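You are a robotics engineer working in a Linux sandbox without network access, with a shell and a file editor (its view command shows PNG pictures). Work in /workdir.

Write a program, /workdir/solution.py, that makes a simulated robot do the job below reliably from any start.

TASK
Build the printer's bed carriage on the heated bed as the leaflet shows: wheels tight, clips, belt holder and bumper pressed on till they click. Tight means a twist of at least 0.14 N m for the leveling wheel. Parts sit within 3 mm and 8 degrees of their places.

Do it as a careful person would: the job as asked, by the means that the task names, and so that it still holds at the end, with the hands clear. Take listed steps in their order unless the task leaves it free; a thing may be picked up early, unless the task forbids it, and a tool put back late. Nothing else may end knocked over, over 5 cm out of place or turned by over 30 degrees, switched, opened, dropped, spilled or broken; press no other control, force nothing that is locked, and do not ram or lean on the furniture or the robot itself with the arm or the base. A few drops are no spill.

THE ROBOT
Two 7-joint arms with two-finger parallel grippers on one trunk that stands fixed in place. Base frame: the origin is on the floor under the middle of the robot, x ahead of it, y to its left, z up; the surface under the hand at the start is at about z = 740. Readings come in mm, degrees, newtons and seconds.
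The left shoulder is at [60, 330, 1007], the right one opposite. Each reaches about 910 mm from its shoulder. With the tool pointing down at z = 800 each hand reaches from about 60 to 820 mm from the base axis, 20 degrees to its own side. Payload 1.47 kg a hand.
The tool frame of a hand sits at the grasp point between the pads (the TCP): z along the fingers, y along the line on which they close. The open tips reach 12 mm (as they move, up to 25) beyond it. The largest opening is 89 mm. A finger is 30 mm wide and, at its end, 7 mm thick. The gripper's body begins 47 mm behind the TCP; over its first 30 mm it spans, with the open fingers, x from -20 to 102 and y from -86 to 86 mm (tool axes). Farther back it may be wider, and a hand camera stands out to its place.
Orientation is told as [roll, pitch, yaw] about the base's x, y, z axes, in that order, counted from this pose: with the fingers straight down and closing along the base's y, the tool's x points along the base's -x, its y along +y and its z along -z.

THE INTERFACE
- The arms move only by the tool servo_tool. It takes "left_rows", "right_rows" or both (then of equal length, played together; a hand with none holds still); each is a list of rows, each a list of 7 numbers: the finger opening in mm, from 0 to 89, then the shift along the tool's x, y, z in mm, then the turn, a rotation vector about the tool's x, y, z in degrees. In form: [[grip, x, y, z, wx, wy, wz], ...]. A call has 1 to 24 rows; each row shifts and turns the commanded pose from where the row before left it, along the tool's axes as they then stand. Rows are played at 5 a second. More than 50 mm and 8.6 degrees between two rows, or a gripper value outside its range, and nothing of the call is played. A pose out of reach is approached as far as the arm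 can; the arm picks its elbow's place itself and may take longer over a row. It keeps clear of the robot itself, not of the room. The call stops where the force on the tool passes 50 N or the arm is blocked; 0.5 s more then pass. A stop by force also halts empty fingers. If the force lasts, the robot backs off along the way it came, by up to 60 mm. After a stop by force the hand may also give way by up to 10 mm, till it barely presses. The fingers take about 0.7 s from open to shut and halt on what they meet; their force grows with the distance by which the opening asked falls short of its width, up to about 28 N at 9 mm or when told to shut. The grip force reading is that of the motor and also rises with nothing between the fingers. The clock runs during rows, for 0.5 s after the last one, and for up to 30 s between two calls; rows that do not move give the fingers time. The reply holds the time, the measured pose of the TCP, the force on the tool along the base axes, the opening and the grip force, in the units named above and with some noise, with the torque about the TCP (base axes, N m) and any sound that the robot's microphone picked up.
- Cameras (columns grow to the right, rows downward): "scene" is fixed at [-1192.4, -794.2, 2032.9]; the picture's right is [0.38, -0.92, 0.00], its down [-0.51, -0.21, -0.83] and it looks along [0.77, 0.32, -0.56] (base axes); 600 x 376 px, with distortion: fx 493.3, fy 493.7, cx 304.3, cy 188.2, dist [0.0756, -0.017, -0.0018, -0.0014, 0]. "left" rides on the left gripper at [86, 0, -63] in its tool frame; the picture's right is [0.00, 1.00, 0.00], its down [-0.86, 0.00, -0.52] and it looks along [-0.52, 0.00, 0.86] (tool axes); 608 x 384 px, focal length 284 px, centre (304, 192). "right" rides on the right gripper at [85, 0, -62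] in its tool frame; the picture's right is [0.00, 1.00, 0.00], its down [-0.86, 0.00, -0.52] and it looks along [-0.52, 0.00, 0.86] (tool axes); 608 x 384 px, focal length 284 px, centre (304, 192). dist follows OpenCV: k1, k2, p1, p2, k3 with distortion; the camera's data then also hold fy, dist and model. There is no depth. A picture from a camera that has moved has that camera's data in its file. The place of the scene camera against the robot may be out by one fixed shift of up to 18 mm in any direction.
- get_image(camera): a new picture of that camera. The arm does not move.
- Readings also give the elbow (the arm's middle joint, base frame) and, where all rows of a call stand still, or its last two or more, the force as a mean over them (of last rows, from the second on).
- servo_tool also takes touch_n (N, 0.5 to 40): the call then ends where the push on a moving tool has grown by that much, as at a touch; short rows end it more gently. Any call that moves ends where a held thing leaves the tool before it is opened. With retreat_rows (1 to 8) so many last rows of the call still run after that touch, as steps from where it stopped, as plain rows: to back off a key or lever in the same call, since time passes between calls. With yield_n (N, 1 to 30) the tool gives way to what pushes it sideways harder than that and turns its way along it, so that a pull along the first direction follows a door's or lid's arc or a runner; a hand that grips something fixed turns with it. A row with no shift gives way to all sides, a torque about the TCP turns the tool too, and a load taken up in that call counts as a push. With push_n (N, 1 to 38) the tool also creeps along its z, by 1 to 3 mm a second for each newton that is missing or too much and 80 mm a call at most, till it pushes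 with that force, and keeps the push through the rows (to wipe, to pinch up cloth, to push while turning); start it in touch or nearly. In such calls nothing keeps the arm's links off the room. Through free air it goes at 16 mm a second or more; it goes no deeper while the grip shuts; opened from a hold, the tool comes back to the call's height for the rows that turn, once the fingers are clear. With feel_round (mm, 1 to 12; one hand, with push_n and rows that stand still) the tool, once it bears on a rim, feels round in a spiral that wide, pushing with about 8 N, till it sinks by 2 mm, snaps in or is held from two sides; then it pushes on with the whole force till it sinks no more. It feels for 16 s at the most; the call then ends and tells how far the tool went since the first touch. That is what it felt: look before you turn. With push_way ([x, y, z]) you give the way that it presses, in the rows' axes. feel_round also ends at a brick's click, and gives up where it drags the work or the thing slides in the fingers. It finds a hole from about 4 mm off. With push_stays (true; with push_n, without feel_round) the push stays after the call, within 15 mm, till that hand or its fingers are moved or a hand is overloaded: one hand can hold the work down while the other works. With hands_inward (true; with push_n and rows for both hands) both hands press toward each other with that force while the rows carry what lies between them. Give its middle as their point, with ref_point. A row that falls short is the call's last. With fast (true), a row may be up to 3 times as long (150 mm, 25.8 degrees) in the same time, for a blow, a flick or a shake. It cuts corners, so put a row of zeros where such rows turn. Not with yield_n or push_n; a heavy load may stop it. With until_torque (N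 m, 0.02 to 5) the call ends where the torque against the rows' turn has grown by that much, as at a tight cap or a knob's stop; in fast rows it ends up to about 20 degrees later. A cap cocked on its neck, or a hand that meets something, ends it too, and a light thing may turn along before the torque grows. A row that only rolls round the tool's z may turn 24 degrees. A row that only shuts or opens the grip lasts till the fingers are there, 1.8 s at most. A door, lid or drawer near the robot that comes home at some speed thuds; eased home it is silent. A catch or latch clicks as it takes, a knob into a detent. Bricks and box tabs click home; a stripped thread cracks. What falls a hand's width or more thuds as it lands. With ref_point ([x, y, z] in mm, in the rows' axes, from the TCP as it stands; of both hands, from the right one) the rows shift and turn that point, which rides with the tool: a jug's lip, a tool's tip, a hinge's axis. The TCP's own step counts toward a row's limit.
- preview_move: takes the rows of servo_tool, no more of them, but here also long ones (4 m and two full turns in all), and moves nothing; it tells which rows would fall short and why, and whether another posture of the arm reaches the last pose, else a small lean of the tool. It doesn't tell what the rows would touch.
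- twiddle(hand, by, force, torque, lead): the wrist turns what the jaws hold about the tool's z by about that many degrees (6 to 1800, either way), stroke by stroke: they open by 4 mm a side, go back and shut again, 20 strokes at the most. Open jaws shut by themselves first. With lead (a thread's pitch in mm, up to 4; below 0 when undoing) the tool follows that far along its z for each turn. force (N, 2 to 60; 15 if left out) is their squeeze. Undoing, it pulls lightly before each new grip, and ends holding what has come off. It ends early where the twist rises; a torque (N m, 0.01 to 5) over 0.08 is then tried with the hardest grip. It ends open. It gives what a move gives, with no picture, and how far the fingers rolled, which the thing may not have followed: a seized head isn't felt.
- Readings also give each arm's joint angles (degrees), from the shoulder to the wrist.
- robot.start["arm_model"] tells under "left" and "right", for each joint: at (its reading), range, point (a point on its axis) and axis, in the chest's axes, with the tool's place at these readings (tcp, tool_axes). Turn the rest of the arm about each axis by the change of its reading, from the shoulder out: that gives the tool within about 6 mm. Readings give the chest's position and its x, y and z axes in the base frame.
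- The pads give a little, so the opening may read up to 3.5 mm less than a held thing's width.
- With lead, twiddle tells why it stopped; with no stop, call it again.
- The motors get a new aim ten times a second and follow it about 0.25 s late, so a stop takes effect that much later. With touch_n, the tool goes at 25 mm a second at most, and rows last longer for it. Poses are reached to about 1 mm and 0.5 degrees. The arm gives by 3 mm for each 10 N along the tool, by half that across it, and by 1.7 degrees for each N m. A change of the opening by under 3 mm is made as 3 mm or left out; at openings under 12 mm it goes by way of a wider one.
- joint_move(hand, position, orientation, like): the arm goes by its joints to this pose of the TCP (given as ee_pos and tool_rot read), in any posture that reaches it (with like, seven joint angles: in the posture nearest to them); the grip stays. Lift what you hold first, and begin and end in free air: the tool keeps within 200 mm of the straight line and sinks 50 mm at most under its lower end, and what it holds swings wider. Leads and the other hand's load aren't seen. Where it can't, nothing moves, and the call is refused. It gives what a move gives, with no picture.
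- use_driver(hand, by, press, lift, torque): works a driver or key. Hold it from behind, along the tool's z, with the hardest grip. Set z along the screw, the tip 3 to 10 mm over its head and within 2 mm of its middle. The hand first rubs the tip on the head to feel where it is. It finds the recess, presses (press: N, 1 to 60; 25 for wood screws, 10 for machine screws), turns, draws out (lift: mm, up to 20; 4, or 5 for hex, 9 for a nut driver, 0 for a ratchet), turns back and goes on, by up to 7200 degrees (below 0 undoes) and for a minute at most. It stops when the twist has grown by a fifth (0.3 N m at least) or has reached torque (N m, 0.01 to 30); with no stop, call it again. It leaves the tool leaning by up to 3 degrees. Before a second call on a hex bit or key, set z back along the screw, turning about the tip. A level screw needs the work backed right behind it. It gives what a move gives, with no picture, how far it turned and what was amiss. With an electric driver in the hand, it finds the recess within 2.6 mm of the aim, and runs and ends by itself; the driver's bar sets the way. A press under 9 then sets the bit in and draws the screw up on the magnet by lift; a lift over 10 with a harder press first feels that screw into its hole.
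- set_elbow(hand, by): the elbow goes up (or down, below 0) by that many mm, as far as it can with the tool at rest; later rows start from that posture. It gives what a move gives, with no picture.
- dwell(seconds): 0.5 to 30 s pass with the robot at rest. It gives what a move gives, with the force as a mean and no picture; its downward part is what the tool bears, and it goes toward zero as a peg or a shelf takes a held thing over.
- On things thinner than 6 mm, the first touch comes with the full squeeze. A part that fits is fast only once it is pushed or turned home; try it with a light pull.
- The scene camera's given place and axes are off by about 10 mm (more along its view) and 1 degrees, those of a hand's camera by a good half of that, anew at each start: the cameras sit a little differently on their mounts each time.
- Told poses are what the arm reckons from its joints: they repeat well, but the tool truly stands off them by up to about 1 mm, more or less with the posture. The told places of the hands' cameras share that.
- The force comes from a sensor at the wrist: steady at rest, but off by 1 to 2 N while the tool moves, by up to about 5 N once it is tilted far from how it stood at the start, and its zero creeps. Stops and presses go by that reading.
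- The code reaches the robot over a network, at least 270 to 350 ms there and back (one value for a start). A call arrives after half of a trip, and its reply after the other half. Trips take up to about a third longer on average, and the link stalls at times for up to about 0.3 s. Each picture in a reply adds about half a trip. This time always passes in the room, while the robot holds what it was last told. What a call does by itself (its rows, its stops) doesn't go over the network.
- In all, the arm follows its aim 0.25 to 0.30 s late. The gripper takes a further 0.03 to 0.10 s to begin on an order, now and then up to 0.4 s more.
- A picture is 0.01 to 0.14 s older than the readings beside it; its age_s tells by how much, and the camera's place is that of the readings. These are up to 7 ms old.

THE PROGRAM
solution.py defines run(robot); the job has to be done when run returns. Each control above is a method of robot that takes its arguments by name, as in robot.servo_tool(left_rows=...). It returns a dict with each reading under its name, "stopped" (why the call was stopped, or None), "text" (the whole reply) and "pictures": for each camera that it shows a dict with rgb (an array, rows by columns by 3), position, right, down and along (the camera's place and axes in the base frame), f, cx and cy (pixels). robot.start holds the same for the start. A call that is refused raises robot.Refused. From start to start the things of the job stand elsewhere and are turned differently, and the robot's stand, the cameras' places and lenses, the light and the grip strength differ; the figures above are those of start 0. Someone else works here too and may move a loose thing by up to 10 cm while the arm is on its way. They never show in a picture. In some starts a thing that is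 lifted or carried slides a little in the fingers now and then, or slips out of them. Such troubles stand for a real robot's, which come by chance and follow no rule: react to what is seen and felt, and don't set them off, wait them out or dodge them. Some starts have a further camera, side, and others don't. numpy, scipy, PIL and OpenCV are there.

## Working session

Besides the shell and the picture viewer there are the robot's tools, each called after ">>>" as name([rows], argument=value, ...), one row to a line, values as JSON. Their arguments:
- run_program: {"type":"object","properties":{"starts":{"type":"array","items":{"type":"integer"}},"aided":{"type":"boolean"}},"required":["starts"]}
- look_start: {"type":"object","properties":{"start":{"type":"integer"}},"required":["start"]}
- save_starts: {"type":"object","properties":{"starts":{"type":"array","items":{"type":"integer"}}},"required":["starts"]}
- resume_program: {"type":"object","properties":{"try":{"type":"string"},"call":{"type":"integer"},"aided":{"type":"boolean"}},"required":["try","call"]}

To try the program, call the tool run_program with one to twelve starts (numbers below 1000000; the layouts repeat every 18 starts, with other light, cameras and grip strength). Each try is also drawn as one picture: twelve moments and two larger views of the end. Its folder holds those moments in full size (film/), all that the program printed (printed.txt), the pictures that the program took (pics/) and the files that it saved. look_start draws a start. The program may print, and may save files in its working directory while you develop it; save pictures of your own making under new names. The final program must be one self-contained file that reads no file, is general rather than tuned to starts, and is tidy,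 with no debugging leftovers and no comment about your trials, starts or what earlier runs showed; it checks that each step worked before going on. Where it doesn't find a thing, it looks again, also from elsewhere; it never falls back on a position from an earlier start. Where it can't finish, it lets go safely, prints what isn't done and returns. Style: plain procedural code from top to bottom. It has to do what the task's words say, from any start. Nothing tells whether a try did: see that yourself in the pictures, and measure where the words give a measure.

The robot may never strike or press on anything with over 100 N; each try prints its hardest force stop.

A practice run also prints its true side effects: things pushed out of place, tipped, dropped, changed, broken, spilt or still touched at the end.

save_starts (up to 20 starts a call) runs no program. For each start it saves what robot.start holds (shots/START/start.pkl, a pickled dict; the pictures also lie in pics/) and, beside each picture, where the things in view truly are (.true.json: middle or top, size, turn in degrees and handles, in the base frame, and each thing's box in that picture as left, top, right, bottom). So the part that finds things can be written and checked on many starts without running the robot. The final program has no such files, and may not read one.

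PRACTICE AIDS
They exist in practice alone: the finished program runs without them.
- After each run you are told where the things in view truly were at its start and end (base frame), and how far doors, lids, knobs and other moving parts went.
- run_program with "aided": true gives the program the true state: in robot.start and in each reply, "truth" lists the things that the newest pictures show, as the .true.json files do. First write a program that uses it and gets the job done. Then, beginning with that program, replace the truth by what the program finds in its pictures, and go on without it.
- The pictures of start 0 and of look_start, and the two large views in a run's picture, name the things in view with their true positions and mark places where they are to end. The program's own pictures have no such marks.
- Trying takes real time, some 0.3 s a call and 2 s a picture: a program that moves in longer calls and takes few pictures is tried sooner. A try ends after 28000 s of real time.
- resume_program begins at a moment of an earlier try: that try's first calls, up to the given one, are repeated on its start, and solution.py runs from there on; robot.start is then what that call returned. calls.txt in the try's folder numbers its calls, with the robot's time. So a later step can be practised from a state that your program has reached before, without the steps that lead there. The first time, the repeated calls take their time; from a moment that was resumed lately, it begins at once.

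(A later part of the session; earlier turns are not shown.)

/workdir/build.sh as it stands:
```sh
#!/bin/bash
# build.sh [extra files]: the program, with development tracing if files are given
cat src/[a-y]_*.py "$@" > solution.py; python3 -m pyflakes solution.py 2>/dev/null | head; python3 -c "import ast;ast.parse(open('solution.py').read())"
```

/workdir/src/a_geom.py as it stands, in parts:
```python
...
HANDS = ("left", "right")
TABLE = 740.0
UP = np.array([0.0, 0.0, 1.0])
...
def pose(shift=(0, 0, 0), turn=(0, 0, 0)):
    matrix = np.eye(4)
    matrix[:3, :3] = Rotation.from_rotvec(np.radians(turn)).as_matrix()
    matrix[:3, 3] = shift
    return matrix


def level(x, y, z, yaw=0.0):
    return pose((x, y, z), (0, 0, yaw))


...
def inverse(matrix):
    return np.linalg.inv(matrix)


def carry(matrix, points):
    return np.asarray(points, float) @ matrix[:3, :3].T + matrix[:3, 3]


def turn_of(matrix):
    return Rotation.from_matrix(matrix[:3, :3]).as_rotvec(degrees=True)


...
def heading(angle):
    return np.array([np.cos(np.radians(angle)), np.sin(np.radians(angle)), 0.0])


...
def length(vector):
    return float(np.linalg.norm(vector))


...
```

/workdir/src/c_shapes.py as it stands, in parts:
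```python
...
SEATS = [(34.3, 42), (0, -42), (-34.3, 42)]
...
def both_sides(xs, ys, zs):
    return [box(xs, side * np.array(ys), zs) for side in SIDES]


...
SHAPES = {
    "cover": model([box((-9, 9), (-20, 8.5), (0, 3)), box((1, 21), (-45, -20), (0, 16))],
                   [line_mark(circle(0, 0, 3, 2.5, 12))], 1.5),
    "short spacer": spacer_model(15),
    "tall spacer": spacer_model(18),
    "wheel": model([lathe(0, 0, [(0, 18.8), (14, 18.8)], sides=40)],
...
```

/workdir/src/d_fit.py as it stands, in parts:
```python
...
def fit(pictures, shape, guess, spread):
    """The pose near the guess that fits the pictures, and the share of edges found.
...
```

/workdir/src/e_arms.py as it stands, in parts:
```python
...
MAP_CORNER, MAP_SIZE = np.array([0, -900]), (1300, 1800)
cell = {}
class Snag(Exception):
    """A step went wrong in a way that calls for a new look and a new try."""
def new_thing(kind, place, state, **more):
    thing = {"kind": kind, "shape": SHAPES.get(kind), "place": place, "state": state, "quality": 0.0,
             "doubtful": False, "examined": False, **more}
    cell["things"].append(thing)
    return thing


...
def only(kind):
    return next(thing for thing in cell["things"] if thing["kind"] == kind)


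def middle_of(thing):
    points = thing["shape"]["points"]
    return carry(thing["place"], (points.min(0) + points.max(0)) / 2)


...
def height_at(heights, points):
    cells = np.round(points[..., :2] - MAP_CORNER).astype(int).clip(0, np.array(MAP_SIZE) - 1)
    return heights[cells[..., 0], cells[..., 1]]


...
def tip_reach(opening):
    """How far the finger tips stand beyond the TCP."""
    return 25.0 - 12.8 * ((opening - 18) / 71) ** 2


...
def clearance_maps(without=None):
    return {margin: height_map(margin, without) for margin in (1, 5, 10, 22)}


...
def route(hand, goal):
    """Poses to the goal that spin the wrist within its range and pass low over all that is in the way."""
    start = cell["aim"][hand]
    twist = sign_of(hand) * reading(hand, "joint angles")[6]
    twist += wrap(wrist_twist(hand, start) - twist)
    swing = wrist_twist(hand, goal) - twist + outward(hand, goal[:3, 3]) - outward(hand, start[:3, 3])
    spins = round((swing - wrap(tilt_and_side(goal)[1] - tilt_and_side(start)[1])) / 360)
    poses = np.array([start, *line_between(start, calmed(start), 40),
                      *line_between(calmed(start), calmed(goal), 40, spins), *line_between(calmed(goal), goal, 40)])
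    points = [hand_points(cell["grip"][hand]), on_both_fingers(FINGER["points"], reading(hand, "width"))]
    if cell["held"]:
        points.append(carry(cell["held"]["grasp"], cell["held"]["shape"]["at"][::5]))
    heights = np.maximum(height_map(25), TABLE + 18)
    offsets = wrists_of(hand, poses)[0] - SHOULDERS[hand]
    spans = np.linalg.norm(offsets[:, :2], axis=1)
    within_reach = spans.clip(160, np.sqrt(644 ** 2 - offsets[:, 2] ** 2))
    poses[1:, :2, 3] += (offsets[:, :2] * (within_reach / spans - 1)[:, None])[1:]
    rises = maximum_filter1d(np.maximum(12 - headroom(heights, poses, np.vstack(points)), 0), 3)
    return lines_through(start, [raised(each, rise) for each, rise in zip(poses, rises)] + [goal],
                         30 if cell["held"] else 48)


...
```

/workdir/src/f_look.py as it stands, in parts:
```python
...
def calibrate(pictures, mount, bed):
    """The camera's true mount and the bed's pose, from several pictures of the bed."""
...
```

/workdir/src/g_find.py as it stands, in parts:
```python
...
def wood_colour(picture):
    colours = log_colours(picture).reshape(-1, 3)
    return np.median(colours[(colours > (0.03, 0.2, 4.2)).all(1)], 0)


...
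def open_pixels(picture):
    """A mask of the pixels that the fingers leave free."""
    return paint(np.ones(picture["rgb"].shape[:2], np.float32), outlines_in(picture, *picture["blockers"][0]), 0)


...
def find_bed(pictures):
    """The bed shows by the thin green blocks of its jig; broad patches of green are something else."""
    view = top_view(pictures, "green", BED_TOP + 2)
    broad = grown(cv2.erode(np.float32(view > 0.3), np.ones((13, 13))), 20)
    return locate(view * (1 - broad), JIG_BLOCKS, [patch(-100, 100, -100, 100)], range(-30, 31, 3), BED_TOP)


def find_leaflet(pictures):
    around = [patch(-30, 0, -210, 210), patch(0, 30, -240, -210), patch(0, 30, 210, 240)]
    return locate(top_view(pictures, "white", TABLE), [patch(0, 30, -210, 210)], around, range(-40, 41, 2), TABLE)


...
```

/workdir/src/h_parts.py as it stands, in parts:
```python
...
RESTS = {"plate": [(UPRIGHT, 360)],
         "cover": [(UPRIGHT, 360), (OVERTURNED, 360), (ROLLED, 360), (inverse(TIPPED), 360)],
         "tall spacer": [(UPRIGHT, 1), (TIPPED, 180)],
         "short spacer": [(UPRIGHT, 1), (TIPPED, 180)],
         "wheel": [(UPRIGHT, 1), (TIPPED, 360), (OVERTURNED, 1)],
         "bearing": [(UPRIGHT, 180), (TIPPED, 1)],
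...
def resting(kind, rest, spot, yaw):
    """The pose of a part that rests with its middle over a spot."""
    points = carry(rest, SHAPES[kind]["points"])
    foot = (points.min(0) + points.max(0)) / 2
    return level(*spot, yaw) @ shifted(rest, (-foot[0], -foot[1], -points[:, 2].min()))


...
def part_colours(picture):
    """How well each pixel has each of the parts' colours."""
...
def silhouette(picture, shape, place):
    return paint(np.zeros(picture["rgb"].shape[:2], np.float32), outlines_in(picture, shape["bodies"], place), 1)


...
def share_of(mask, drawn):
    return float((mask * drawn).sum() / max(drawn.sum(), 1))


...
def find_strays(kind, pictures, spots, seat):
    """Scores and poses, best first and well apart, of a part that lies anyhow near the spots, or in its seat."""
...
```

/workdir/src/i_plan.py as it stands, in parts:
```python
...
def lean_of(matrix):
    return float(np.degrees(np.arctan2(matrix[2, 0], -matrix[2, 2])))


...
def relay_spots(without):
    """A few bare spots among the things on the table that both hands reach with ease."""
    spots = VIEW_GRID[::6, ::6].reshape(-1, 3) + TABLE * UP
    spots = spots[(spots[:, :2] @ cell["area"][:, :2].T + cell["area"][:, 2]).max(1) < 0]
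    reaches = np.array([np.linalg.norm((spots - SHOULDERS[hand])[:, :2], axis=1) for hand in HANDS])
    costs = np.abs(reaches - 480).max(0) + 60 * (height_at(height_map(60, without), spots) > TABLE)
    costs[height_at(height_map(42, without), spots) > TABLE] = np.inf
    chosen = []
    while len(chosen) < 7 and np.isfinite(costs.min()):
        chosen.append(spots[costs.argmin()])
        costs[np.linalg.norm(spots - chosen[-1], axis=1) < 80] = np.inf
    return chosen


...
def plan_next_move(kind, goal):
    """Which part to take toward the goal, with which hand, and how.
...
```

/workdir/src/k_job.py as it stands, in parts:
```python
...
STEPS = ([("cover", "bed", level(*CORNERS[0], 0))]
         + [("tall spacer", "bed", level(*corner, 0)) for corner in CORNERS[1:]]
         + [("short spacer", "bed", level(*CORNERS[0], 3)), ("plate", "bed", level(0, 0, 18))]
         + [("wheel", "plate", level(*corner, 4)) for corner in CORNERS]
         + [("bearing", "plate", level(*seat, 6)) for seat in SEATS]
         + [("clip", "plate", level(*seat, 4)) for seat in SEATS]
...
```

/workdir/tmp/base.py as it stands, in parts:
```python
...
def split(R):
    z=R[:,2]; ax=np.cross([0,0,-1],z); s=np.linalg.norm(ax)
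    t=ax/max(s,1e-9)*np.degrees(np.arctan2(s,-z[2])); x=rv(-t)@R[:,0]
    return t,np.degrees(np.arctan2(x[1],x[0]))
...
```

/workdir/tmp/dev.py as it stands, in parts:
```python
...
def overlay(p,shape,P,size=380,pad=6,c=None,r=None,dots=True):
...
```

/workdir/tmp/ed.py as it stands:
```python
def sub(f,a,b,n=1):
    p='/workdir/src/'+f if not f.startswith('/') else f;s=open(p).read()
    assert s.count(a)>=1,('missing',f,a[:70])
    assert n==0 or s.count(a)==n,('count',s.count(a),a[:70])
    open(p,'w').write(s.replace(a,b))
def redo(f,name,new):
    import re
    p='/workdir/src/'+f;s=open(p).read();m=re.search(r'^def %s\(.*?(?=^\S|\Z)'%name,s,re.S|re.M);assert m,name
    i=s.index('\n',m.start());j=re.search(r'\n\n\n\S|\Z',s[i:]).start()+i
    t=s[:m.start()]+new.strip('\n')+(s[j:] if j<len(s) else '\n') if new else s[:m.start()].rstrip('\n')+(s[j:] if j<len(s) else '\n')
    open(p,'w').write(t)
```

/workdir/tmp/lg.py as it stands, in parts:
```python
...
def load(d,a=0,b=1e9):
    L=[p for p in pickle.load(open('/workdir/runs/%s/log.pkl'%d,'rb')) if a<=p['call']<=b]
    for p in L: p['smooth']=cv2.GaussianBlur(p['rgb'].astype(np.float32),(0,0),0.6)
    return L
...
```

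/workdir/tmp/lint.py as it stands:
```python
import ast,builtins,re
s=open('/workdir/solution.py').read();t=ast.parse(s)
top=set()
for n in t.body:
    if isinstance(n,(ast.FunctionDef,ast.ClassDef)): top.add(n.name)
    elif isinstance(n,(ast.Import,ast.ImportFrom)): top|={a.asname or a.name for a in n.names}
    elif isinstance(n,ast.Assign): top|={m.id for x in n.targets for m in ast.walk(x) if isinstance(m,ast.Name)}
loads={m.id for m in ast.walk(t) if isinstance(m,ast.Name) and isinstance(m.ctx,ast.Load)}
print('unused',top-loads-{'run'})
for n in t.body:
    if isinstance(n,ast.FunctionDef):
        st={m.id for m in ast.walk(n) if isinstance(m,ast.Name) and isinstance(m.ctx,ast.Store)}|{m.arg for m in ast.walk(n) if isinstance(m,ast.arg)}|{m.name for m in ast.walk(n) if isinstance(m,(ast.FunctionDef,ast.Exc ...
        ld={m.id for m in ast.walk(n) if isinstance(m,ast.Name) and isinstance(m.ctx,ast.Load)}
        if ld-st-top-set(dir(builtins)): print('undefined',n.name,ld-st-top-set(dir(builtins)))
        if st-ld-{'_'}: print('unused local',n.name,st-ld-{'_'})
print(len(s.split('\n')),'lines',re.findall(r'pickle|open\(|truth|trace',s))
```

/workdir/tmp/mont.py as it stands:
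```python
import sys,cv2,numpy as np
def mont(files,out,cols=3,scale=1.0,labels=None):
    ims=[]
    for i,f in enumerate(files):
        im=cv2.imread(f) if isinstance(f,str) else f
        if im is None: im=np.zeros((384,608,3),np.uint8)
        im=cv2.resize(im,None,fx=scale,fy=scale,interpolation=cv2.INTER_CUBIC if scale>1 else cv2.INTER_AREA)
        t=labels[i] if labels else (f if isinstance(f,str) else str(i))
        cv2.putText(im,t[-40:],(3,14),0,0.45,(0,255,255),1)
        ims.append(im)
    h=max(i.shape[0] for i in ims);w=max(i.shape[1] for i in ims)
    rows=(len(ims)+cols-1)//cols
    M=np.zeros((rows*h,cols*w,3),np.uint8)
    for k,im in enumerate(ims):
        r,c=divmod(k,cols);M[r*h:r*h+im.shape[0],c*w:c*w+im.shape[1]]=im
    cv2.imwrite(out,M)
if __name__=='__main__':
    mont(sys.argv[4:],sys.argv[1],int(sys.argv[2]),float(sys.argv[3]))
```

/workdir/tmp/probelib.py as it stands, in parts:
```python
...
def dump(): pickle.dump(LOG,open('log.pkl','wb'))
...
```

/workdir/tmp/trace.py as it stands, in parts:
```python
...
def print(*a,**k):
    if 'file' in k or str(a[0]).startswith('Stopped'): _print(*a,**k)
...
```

```bash
cd /workdir && cat tmp/dry.py; echo -----; cat tmp/drop.py; sed -n 922,942p solution.py
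```

```text
# dry run of the whole plan on the recorded starts: python3 dry.py [srcdir]
import glob,sys,pickle,time,multiprocessing as mp
SRC=sys.argv[1] if len(sys.argv)>1 else '/workdir/src'
exec(''.join(open(f).read() for f in sorted(glob.glob(SRC+'/[a-y]_*.py'))))
cv2.setNumThreads(1)
def one(f):
    S=pickle.load(open(f,'rb'));st=pickle.loads(S[min(S)]);cell.clear();cell.update(st);cell.update(held=None,failed=[])
    cell['things']=[dict({'examined':False,'doubtful':False},**t,shape=SHAPES[t['kind']]) for t in st['things']];out=[];t0=time.time()
    for kind,base,off in STEPS:
        goal=only(base)['place']@off;cs=[]
        try:
            for k in range(5):
                pl=plan_next_move(kind,goal);pl['part']['place']=pl['goal'];cell['busy']=pl['hand'];cs.append(pl['cost'])
                if pl['seating']: break
            pl['part']['state']='fitted'
            if kind=='wheel': cell['busy']=turning_range(pl['part'])[0]
            if kind in('clip','bumper','holder'): cell['busy']=pressing_pose(pl['part'])[0]
            if len(cs)>1 or cs[0]>4: out.append(kind[:5]+':'+'>'.join('%.1f'%c for c in cs))
        except Snag as e: out.append('FAIL %s'%e);break
    return int(f.split('start')[1].split('/')[0])%18,' '.join(out),'%.0fs'%(time.time()-t0)
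if __name__=='__main__':
    F={}
    for f in sorted(glob.glob('/workdir/runs/0[2-9]*_start*/states.pkl')):
        if pickle.load(open(f,'rb')): F[int(f.split('start')[1].split('/')[0])%18]=f
    with mp.Pool(2) as pool:
        for r in pool.imap(one,[F[k] for k in sorted(F)]): print(*r,flush=True)
-----


# ---- development: let parts fall over the bed
RNG=np.random.default_rng();DONE=set();_seat=seat
_tighten=tighten
def tighten(w):
    if cell.get('dropped'): _tighten(w)
def seat(base,offset):
    H=cell['held'];h=H['hand'];k=H['kind'];key=(k,tuple(np.round(offset[:2,3])))
    if key not in DONE and RNG.random()<{'cover':.9,'wheel':.6,'tall spacer':.2,'clip':.3,'bearing':.3,'plate':.2,'short spacer':.5}.get(k,.7):
        DONE.add(key);goal=raised(base['place']@offset@inverse(H['grasp']),ENTRIES[k][0]+12)
        P=route(h,goal);ok=[i for i,p in enumerate(P) if i>2 and (flat_gap(p,goal)>25 or i==len(P)-1)]
        i=RNG.choice(ok);j=max(0,i-8)
        if j: play(h,P[:j])
        Q=P[j:i+2];st=[inverse(a)@b for a,b in zip([cell['aim'][h],*Q],Q)]
        rows=[[float(v) for v in (0 if n+j<i-1 else H['width']+15,*s[:3,3],*turn_of(s))] for n,s in enumerate(st)]
        order('servo_tool',**{h+'_rows':rows});cell['aim'][h]=tool(h);tr('DROP',k,tool(h)[:3,3]-only('bed')['place'][:3,3]);set_grip(h,0)
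        cell['dropped']=True;raise Snag('dropped')
    DONE.add(key)
    return _seat(base,offset)
_install=install
def install(k,b,o):
    cell['looks']=0;cell['dropped']=False
    try: _install(k,b,o)
    except Snag as e:
        tr('GAVE UP',e)
        if k in('cover','plate') or 'spacer' in k: raise
        for t in things_that_are('loose',k):
            if t['doubtful'] or t['examined']: forget(t)
        new_thing(k,level(1200,800,740),'gone')
_look=look_for
def look_for(k,s):
    cell['looks']+=not things_that_are('loose',k) or bool(cell['lost'])
    if cell['looks']>3: cell['lost']=[];raise Snag('still not seen')
    _look(k,s)
    """Above 0 if the part's holes that face the camera look dark, below 0 if they do not."""
    eye = carry(inverse(place), picture["camera"][:3, 3])
    light = log_colours(picture)[..., 2]
    face = light[silhouette(picture, SHAPES[kind], place) > 0]
    for centre, normal in HOLES.get(kind, []):
        if len(face) and np.dot(eye - centre, normal) > 0.3 * length(eye - centre):
            hole = cv2.getRectSubPix(light, (3, 3), tuple(project(picture, carry(place, centre)))).min()
            return 2 * ramp(np.percentile(face, 70) - hole, 0.2, 0.7) - 1
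    return 0.0


def groove_contrast(picture, place):
    """Above 0 if the picture bears out that only the top of a wheel is dished, below 0 if it tells against that."""
    eye = carry(inverse(place), picture["camera"][:3, 3]) - 7 * UP
    side = np.sign(eye[2]) * (abs(eye[2]) > 0.3 * length(eye))
    rings = carry(place, [circle(0, 0, 7 + 7 * side, radius, 36) for radius in np.arange(9, 15.6, 0.5)])
    light = cv2.remap(log_colours(picture)[..., 2], np.float32(project(picture, rings)), None, cv2.INTER_LINEAR)
    banks = np.minimum(np.maximum.accumulate(light), np.maximum.accumulate(light[::-1])[::-1])
    return side * (2 * ramp(np.percentile((banks - light).max(0), 70), 0.02, 0.11) - 1)
```

```bash
cd /workdir && cat tmp/dev.py | head -60; ls runs/040_start107/pics | head -50 | grep png | tr '\n' ' '
```

```text
import glob,sys,pickle
exec(''.join(open(f).read() for f in sorted(glob.glob('/workdir/src/[a-y]_*.py'))))
from mont import mont
np.set_printoptions(precision=2,suppress=True,linewidth=170)
def conv(p):
    C=np.eye(4);C[:3,:3]=np.stack([p['right'],p['down'],p['along']],1);C[:3,3]=p['position']
    q=dict(p);q.update(camera=C,centre=np.array([303.5,191.5]),blockers=[],smooth=cv2.GaussianBlur(p['rgb'].astype(np.float32),(0,0),0.6))
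    if 'tcp' in p:
        T=np.eye(4);T[:3,:3]=p['R'];T[:3,3]=p['tcp'];q['tool']=T
        w=p['w']/2;q['blockers']=[([box((-17,17),(s*(w-1),s*(w+14)),(-60,15 if w>40 else 26)) for s in (-1,1)],T)]
    return q
def overlay(p,shape,P,size=380,pad=6,c=None,r=None,dots=True):
    uv=project(p,carry(P,shape['points']));
    if c is None: c=(uv.min(0)+uv.max(0))/2;r=(uv.max(0)-uv.min(0)).max()/2+pad
    k=size/2/r;M=np.array([[-k,0,size/2+k*c[0]],[0,-k,size/2+k*c[1]]])
    im=cv2.warpAffine(p['rgb'][:,:,::-1],M,(size,size),flags=cv2.INTER_CUBIC);im=np.clip(255*(im/255.)**0.75,0,255).astype('u1')
    pts,n=visible_edges(p,shape,P)
    if dots:
      for u in project(p,carry(P,pts)):
        q=M@[*u,1];cv2.circle(im,(int(q[0]*8),int(q[1]*8)),7,(255,255,0),-1,cv2.LINE_AA,3)
    return im
def report(pics,shape,P,minn=8):
    # least-squares offset of every flat face / radius from the edge residuals
    import collections
    rows=[];keys={}
    for p,PP in zip(pics,P if isinstance(P,list) else [P]*len(pics)):
        pts,nr=visible_edges(p,shape,PP)
        if len(pts)<5: continue
        px,rates=edge_rates(p,pts,nr,PP,PP[:3,:3]);off,st=nearest_edges(edge_profiles(p,px,nr,5),1.6)
        from scipy.spatial import cKDTree
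        idx=cKDTree(shape['at']).query(pts)[1]
        for j,i in enumerate(idx):
            e={}
            for n in {tuple(shape['one'][i].round(3)),tuple(shape['other'][i].round(3))}:
                n=np.array(n);a=np.abs(n).argmax()
                k=('xyz'[a],round(pts[j][a],1)) if abs(n[a])>0.999 else ('r',)
                n=np.abs(n) if abs(n[a])>0.999 else n
                e[keys.setdefault(k,len(keys))]=rates[j,:3]@n
            rows.append((e,off[j],st[j]))
    A=np.zeros((len(rows),len(keys)))
    for i,(e,_,_) in enumerate(rows):
        for k,v in e.items(): A[i,k]=v
    b=np.array([r[1] for r in rows]);w0=np.array([r[2] for r in rows]);x=np.zeros(len(keys))
    for it in range(10):
        w=w0/(1+((b-A@x)/0.7)**2);x=np.linalg.solve(A.T@(A*w[:,None])+3*np.eye(len(x)),A.T@(w*b))
    print('   ',' '.join('%s%s:%+.2f'%(k[0],k[1] if len(k)>1 else '',x[i]) for k,i in sorted(keys.items()) if (w*(A[:,i]!=0)).sum()>minn))
000_left.png 000_right.png 000_scene.png 011_left.png 018_right.png 021_right.png 026_right.png 029_right.png 034_right.png 037_right.png 039_right.png 042_right.png 044_right.png 048_left.png 054_left.png 057_left.png 062_left.png 065_left.png 067_left.png 070_left.png 072_left.png 081_right.png 083_right.png 086_right.png 088_right.png 
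```

```bash
cd /workdir/tmp && cat > un.py <<'E'
# pictures of an untraced run, calibrated on the bed
from dev import *
import json
NOM=pose((85,0,-62));NOM[:3,:3]=Rotation.from_matrix(np.array([[0,1,0],[-0.857,0,-0.515],[-0.515,0,0.857]]).T).as_matrix()
def load_un(d):
    P={}
    for f in sorted(glob.glob('/workdir/runs/%s/pics/*.json'%d)):
        n,h=f.split('/')[-1][:-5].split('_')[:2]
        if h not in HANDS or int(n)==0: continue
        j=json.load(open(f));C=pose(j['position']);C[:3,:3]=Rotation.from_matrix(np.array([j['right'],j['down'],j['along']]).T).as_matrix()
        rgb=cv2.imread(f[:-4]+'png')[:,:,::-1].copy();T=C@inverse(NOM)
        P[int(n)]={'rgb':rgb,'smooth':cv2.GaussianBlur(rgb.astype(np.float32),(0,0),0.6),'f':j['f'],'centre':np.array([j['cx'],j['cy']])-0.5,'hand':h,'tool':T,'camera':C}
        opening(P[int(n)],89)
    return P
def opening(p,o): p['blockers']=[(both_sides((-15,15),(o/2,o/2+14),(-60,tip_reach(o))),p['tool'])]
def setup(d):
    P=load_un(d);K=sorted(P);wide={P[k]['hand']:P[k] for k in K[:2]};cell.update(things=[],held=None,busy='right',failed=[],lost=[],vain=[],falls={},wood={},mount={})
    bed=find_bed(wide.values())[1];lf=find_leaflet(wide.values())[1]
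    for h,ks in (('right',K[2:10]),('left',K[10:18])):
        ks=[k for k in ks if P[k]['hand']==h]
        cell['mount'][h],bed=calibrate([wide[h]]+[P[k] for k in ks[:6]],NOM,bed);cell['wood'][h]=np.median([wood_colour(P[k]) for k in ks[4:]],0)
    for p in P.values(): p['camera']=p['tool']@cell['mount'][p['hand']]
    new_thing('bed',bed,'fixed');new_thing('leaflet',lf,'fixed')
    return P
E
cat > z1.py <<'E'
from un import *
P=setup('040_start107');print(only('bed')['place'][:3,3],only('leaflet')['place'][:3,3])
new_thing('plate',only('bed')['place']@level(0,0,18),'fitted')
r=find_strays('bearing',[P[594],P[596],P[598]],[np.array([806,-151,748.])],only('plate')['place'])[0];print(r[0],r[1][:3,3],turn_of(r[1]))
ims=[]
for k in (592,594,600,604,612,625,637,649,662):
    p=P[k]
    if k in(600,612,625,637,649,662): opening(p,37)
    place,share=fit([p],SHAPES['bearing'],r[1],(3,3,0.1,0,0,5));drawn=silhouette(p,SHAPES['bearing'],place)*open_pixels(p);c=part_colours(p)
    print(k,place[:3,3]-r[1][:3,3],'share %.2f colour %.2f wood %.2f'%(share,share_of(c['grey'],drawn),share_of(c['wood'],drawn)),length(p['camera'][:3,3]-place[:3,3]),lean_of(p['tool']))
    ims.append(overlay(p,SHAPES['bearing'],place,300,12))
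mont(ims,'a.png',5,1.0)
E
python3 z1.py
```

```text
[591.41 -49.13 749.  ] [827.5   0.  740. ]
0.24529858 [ 799.99 -148.18  805.43] [ 2.39 -3.08  2.8 ]
592 [ 6.3  -1.08  0.  ] share 0.24 colour 0.01 wood 0.99 200.76663005527192 20.06852738333888
594 [ 0.15 -2.06  0.  ] share 0.51 colour 0.39 wood 0.60 111.6635760688835 39.909449409777864
600 [ 2.02 -3.81 -0.  ] share 0.27 colour 0.04 wood 0.96 177.51579330603073 18.746854953451184
604 [ 0.5  -0.43  0.  ] share 0.46 colour 0.40 wood 0.63 260.7798093242883 29.77022191266866
612 [ 6.71 -1.53  0.  ] share 0.42 colour 0.39 wood 0.63 185.7727399197547 49.02185962552651
625 [ 6.    3.99 -0.  ] share 0.31 colour 0.21 wood 0.80 180.2247554715036 20.01602510510516
637 [-4.2  -3.86 -0.  ] share 0.20 colour 0.19 wood 0.82 186.37073146185182 37.27532222203081
649 [ 5.18  1.37 -0.  ] share 0.26 colour 0.12 wood 0.89 175.29220305531956 18.66145930157712
662 [ 6.86 -1.47  0.  ] share 0.36 colour 0.37 wood 0.65 186.44398006539978 49.17548210470703
```

View /workdir/tmp/a.png

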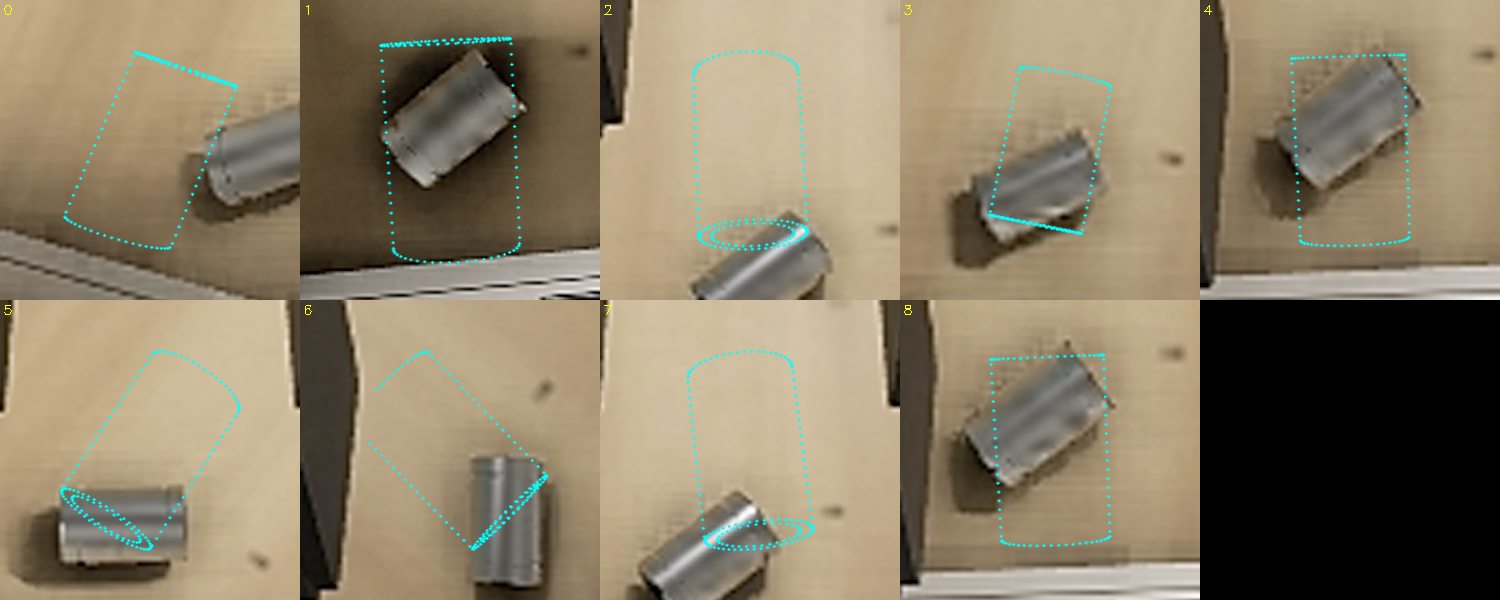

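```bash
cd /workdir && grep -n "height_map(" src/*.py && cd tmp && cat > z2.py <<'E'
from ed import *
redo('e_arms.py' if 'def height_map' in open('/workdir/src/e_arms.py').read() else [f for f in __import__('os').listdir('/workdir/src') if 'def height_map' in open('/workdir/src/'+f).read()][0],'height_map','''
def height_map(margin, without=None):
    """The top of everything on the table, mm by mm, grown sideways by the margin."""
    heights = np.full(MAP_SIZE, TABLE, np.float32)
    solids = [carry(thing["place"], each["points"]) for thing in cell["things"] if thing is not without
              for each in thing["shape"]["bodies"]]
    for points in sorted(solids, key=lambda points: points[:, 2].max()):
        outline = cv2.convexHull(np.round(4 * (points[:, :2] - MAP_CORNER)[:, ::-1]).astype(np.int32))
        cv2.fillConvexPoly(heights, outline, points[:, 2].max(), shift=2)
        cv2.polylines(heights, [outline], True, points[:, 2].max(), int(2 * margin), shift=2)
    return heights


def obstacle_map(margin, without=None):
    """The height map with the back of the table, beyond the farthest of the job's things, counted as cluttered."""
    heights = height_map(margin, without)
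    backs = [carry(thing["place"], thing["shape"]["points"])[:, 0].max() for thing in cell["things"]
             if thing["kind"] != "leaflet"]
    clutter = int(max(backs, default=MAP_SIZE[0]) + 70 - margin)
    heights[clutter:] = np.maximum(heights[clutter:], TABLE + 70)
    return heights
''')
E
python3 z2.py && cd .. && sed -i 's/{margin: height_map(margin, without) for/{margin: obstacle_map(margin, without) for/; s/np.maximum(height_map(25), TABLE + 18)/np.maximum(obstacle_map(25), TABLE + 18)/; s/height_at(height_map(60, without)/height_at(obstacle_map(60, without)/; s/height_at(height_map(42, without)/height_at(obstacle_map(42, without)/' src/*.py && grep -n "height_map(\|obstacle_map(" src/*.py | cut -c1-170; cd tmp; python3 z1.py
```

```text
src/e_arms.py:53:def height_map(margin, without=None):
src/e_arms.py:123:    return {margin: height_map(margin, without) for margin in (1, 5, 10, 22)}
src/e_arms.py:279:    heights = np.maximum(height_map(25), TABLE + 18)
src/h_parts.py:230:    floors = cv2.erode(height_map(1), np.ones((9, 9))), height_map(1), height_map(8)
src/i_plan.py:113:    costs = np.abs(reaches - 480).max(0) + 60 * (height_at(height_map(60, without), spots) > TABLE)
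src/i_plan.py:114:    costs[height_at(height_map(42, without), spots) > TABLE] = np.inf
src/e_arms.py:53:def height_map(margin, without=None):
src/e_arms.py:65:def obstacle_map(margin, without=None):
src/e_arms.py:67:    heights = height_map(margin, without)
src/e_arms.py:126:    return {margin: obstacle_map(margin, without) for margin in (1, 5, 10, 22)}
src/e_arms.py:282:    heights = np.maximum(obstacle_map(25), TABLE + 18)
src/h_parts.py:230:    floors = cv2.erode(height_map(1), np.ones((9, 9))), height_map(1), height_map(8)
src/i_plan.py:113:    costs = np.abs(reaches - 480).max(0) + 60 * (height_at(obstacle_map(60, without), spots) > TABLE)
src/i_plan.py:114:    costs[height_at(obstacle_map(42, without), spots) > TABLE] = np.inf
[591.41 -49.13 749.  ] [827.5   0.  740. ]
0.481014 [ 807.82 -150.79  739.51] [ -0.     0.   127.67]
592 [-0.61  0.2  -0.  ] share 0.94 colour 0.75 wood 0.31 263.8512757739807 20.06852738333888
594 [ 0.02  0.1  -0.01] share 0.87 colour 0.86 wood 0.16 177.92732384315187 39.909449409777864
600 [-0.7  0.1 -0. ] share 0.88 colour 0.73 wood 0.31 240.64657560780216 18.746854953451184
604 [-0.72  0.95 -0.  ] share 0.99 colour 0.74 wood 0.30 326.7630715982914 29.77022191266866
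612 [-0.15  0.43  0.  ] share 0.90 colour 0.73 wood 0.30 251.48151397626307 49.02185962552651
625 [-0.51  0.11 -0.  ] share 0.98 colour 0.74 wood 0.31 245.33030022217662 20.01602510510516
637 [-0.3   0.03 -0.  ] share 0.84 colour 0.76 wood 0.28 251.80552570729054 37.27532222203081
649 [-0.75  0.04 -0.  ] share 0.81 colour 0.72 wood 0.33 238.90988282403487 18.66145930157712
662 [0.02 0.27 0.  ] share 0.84 colour 0.72 wood 0.31 252.09450176149895 49.17548210470703
```

View /workdir/tmp/a.png

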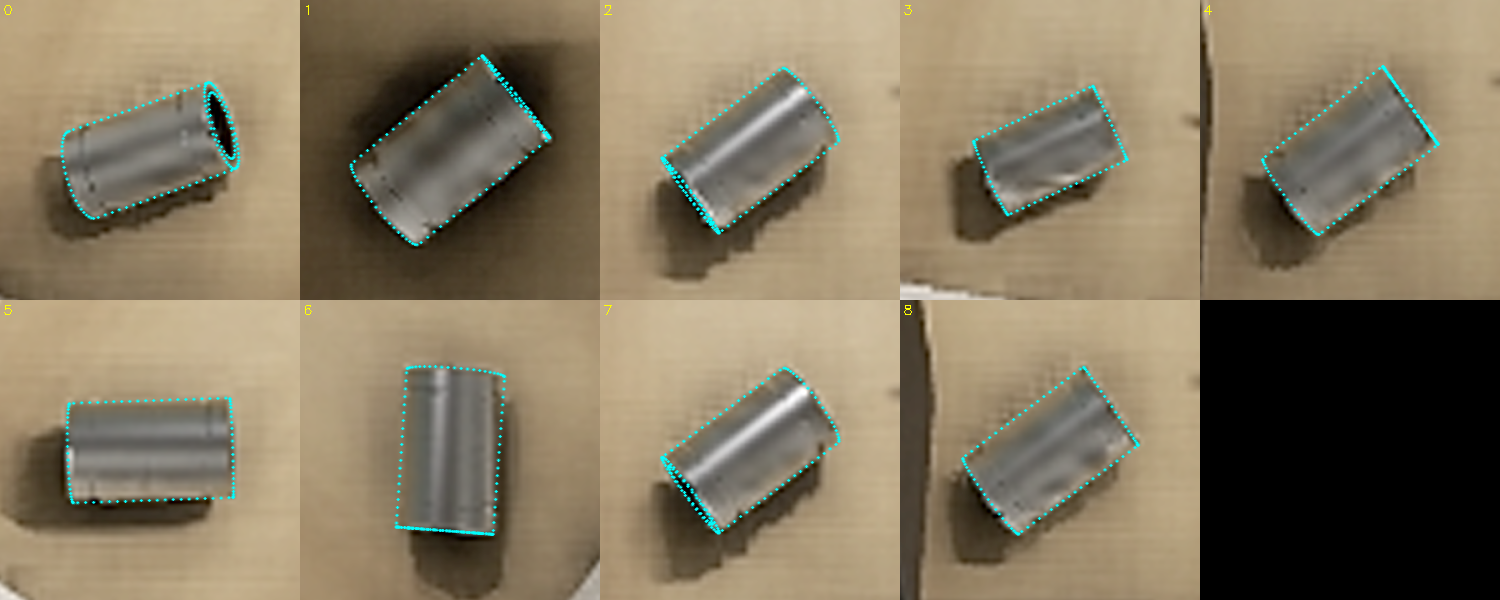

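```bash
cd /workdir/tmp && cat > moved.py <<'E'
# dry run in which the part that is about to be taken is moved by 50..100 mm
import glob,sys,pickle,time,copy,multiprocessing as mp
exec(''.join(open(f).read() for f in sorted(glob.glob('/workdir/src/[a-y]_*.py'))))
cv2.setNumThreads(1);N=int(sys.argv[1]);SEED=int(sys.argv[2])
def chain(kind,goal):
    cs=[]
    for k in range(5):
        pl=plan_next_move(kind,goal);pl['part']['place']=pl['goal'];cell['busy']=pl['hand'];cs.append(pl['cost'])
        if pl['seating']: return pl,cs
    raise Snag('loop')
def one(f):
    lay=int(f.split('start')[1].split('/')[0])%18;rng=np.random.default_rng(lay+100*SEED)
    S=pickle.load(open(f,'rb'));st=pickle.loads(S[min(S)]);cell.clear();cell.update(st);cell.update(held=None,failed=[])
    cell['things']=[dict({'examined':False,'doubtful':False},**t,shape=SHAPES[t['kind']]) for t in st['things']];out=[];n=0
    for step,(kind,base,off) in enumerate(STEPS):
        goal=only(base)['place']@off
        if kind!='plate':
          first=plan_next_move(kind,goal)['part'];keep=cell['things'];busy=cell['busy']
          for _ in range(N):
            cell['things']=[dict(t) for t in keep];p=cell['things'][[t is first for t in keep].index(True)];H=height_map(12,p)
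            for _ in range(200):
                spot=middle_of(first)*(1,1,0)+rng.uniform(50,100)*heading(rng.uniform(0,360))+TABLE*UP
                P=resting(kind,RESTS[kind][0][0],spot,rng.uniform(0,360))
                if height_at(H,carry(P,p['shape']['at'])).max()<=TABLE and spot[0]>only('bed')['place'][0,3]-235: break
            p.update(place=P,examined=True);n+=1;snap=[{k:v for k,v in t.items() if k!='shape'} for t in cell['things']]
            try: chain(kind,goal)
            except Snag as e:
                out.append('%s@%d,%d(bed%+d,%+d):%s'%(kind,*spot[:2],*(spot-only('bed')['place'][:3,3])[:2],str(e)[:7]))
                pickle.dump((dict(cell,things=snap),kind,goal),open('mv/%d_%d_%d.pkl'%(lay,step,n),'wb'))
          cell['things']=keep;cell['busy']=busy
        chain(kind,goal)[0]['part']['state']='fitted'
    return lay,n,len(out),' '.join(out)
if __name__=='__main__':
    F={};import os;os.system('rm -rf mv;mkdir mv')
    for f in sorted(glob.glob('/workdir/runs/0[2-9]*_start*/states.pkl')):
        if pickle.load(open(f,'rb')): F[int(f.split('start')[1].split('/')[0])%18]=f
    with mp.Pool(2) as pool:
        for r in pool.imap(one,[F[k] for k in sorted(F)]): print(*r,flush=True)
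E
cat > z3.py <<'E'
from un import *
P=setup('040_start107');new_thing('plate',only('bed')['place']@level(0,0,18),'fitted')
cell['area']=ConvexHull([(400,100),(400,-400),(750,-450),(750,100)]).equations
b=new_thing('bearing',level(807.5,-150.6,740,127.7),'loose')
for k in range(3):
    pl=plan_next_move('bearing',only('plate')['place']@level(*SEATS[2],6));print(pl['hand'],pl['cost'],pl['seating'],pl['goal'][:3,3],lean_of(pl['start']@pl['grasp']),pl['width']);b['place']=pl['goal']
    if pl['seating']: break
E
python3 z3.py; time python3 moved.py 2 0
```

```text
right 7.788051126193919 False [ 570. -245.  740.] 45.00000000000001 24
right 1.009315566508103 True [557.15  -7.1  773.  ] 0.0 24
0 34 0 
1 34 0 
2 34 0 
3 34 0 
4 34 0 
5 34 0 
6 34 0 
7 34 0 
8 34 0 
9 34 1 tall spacer@894,40(bed+251,-108):no hand
10 34 0 
11 34 0 
12 34 0 
13 34 0 
14 34 0 
15 34 0 
16 34 0 
17 34 0 
real	8m28.004s
user	15m22.631s
sys	0m24.645s
```

```bash
cd /workdir && ./build.sh && python3 tmp/lint.py; awk 'length>120' solution.py | wc -l; cp -r src old/src_run041
```

```text
unused set()
1820 lines []
0
```

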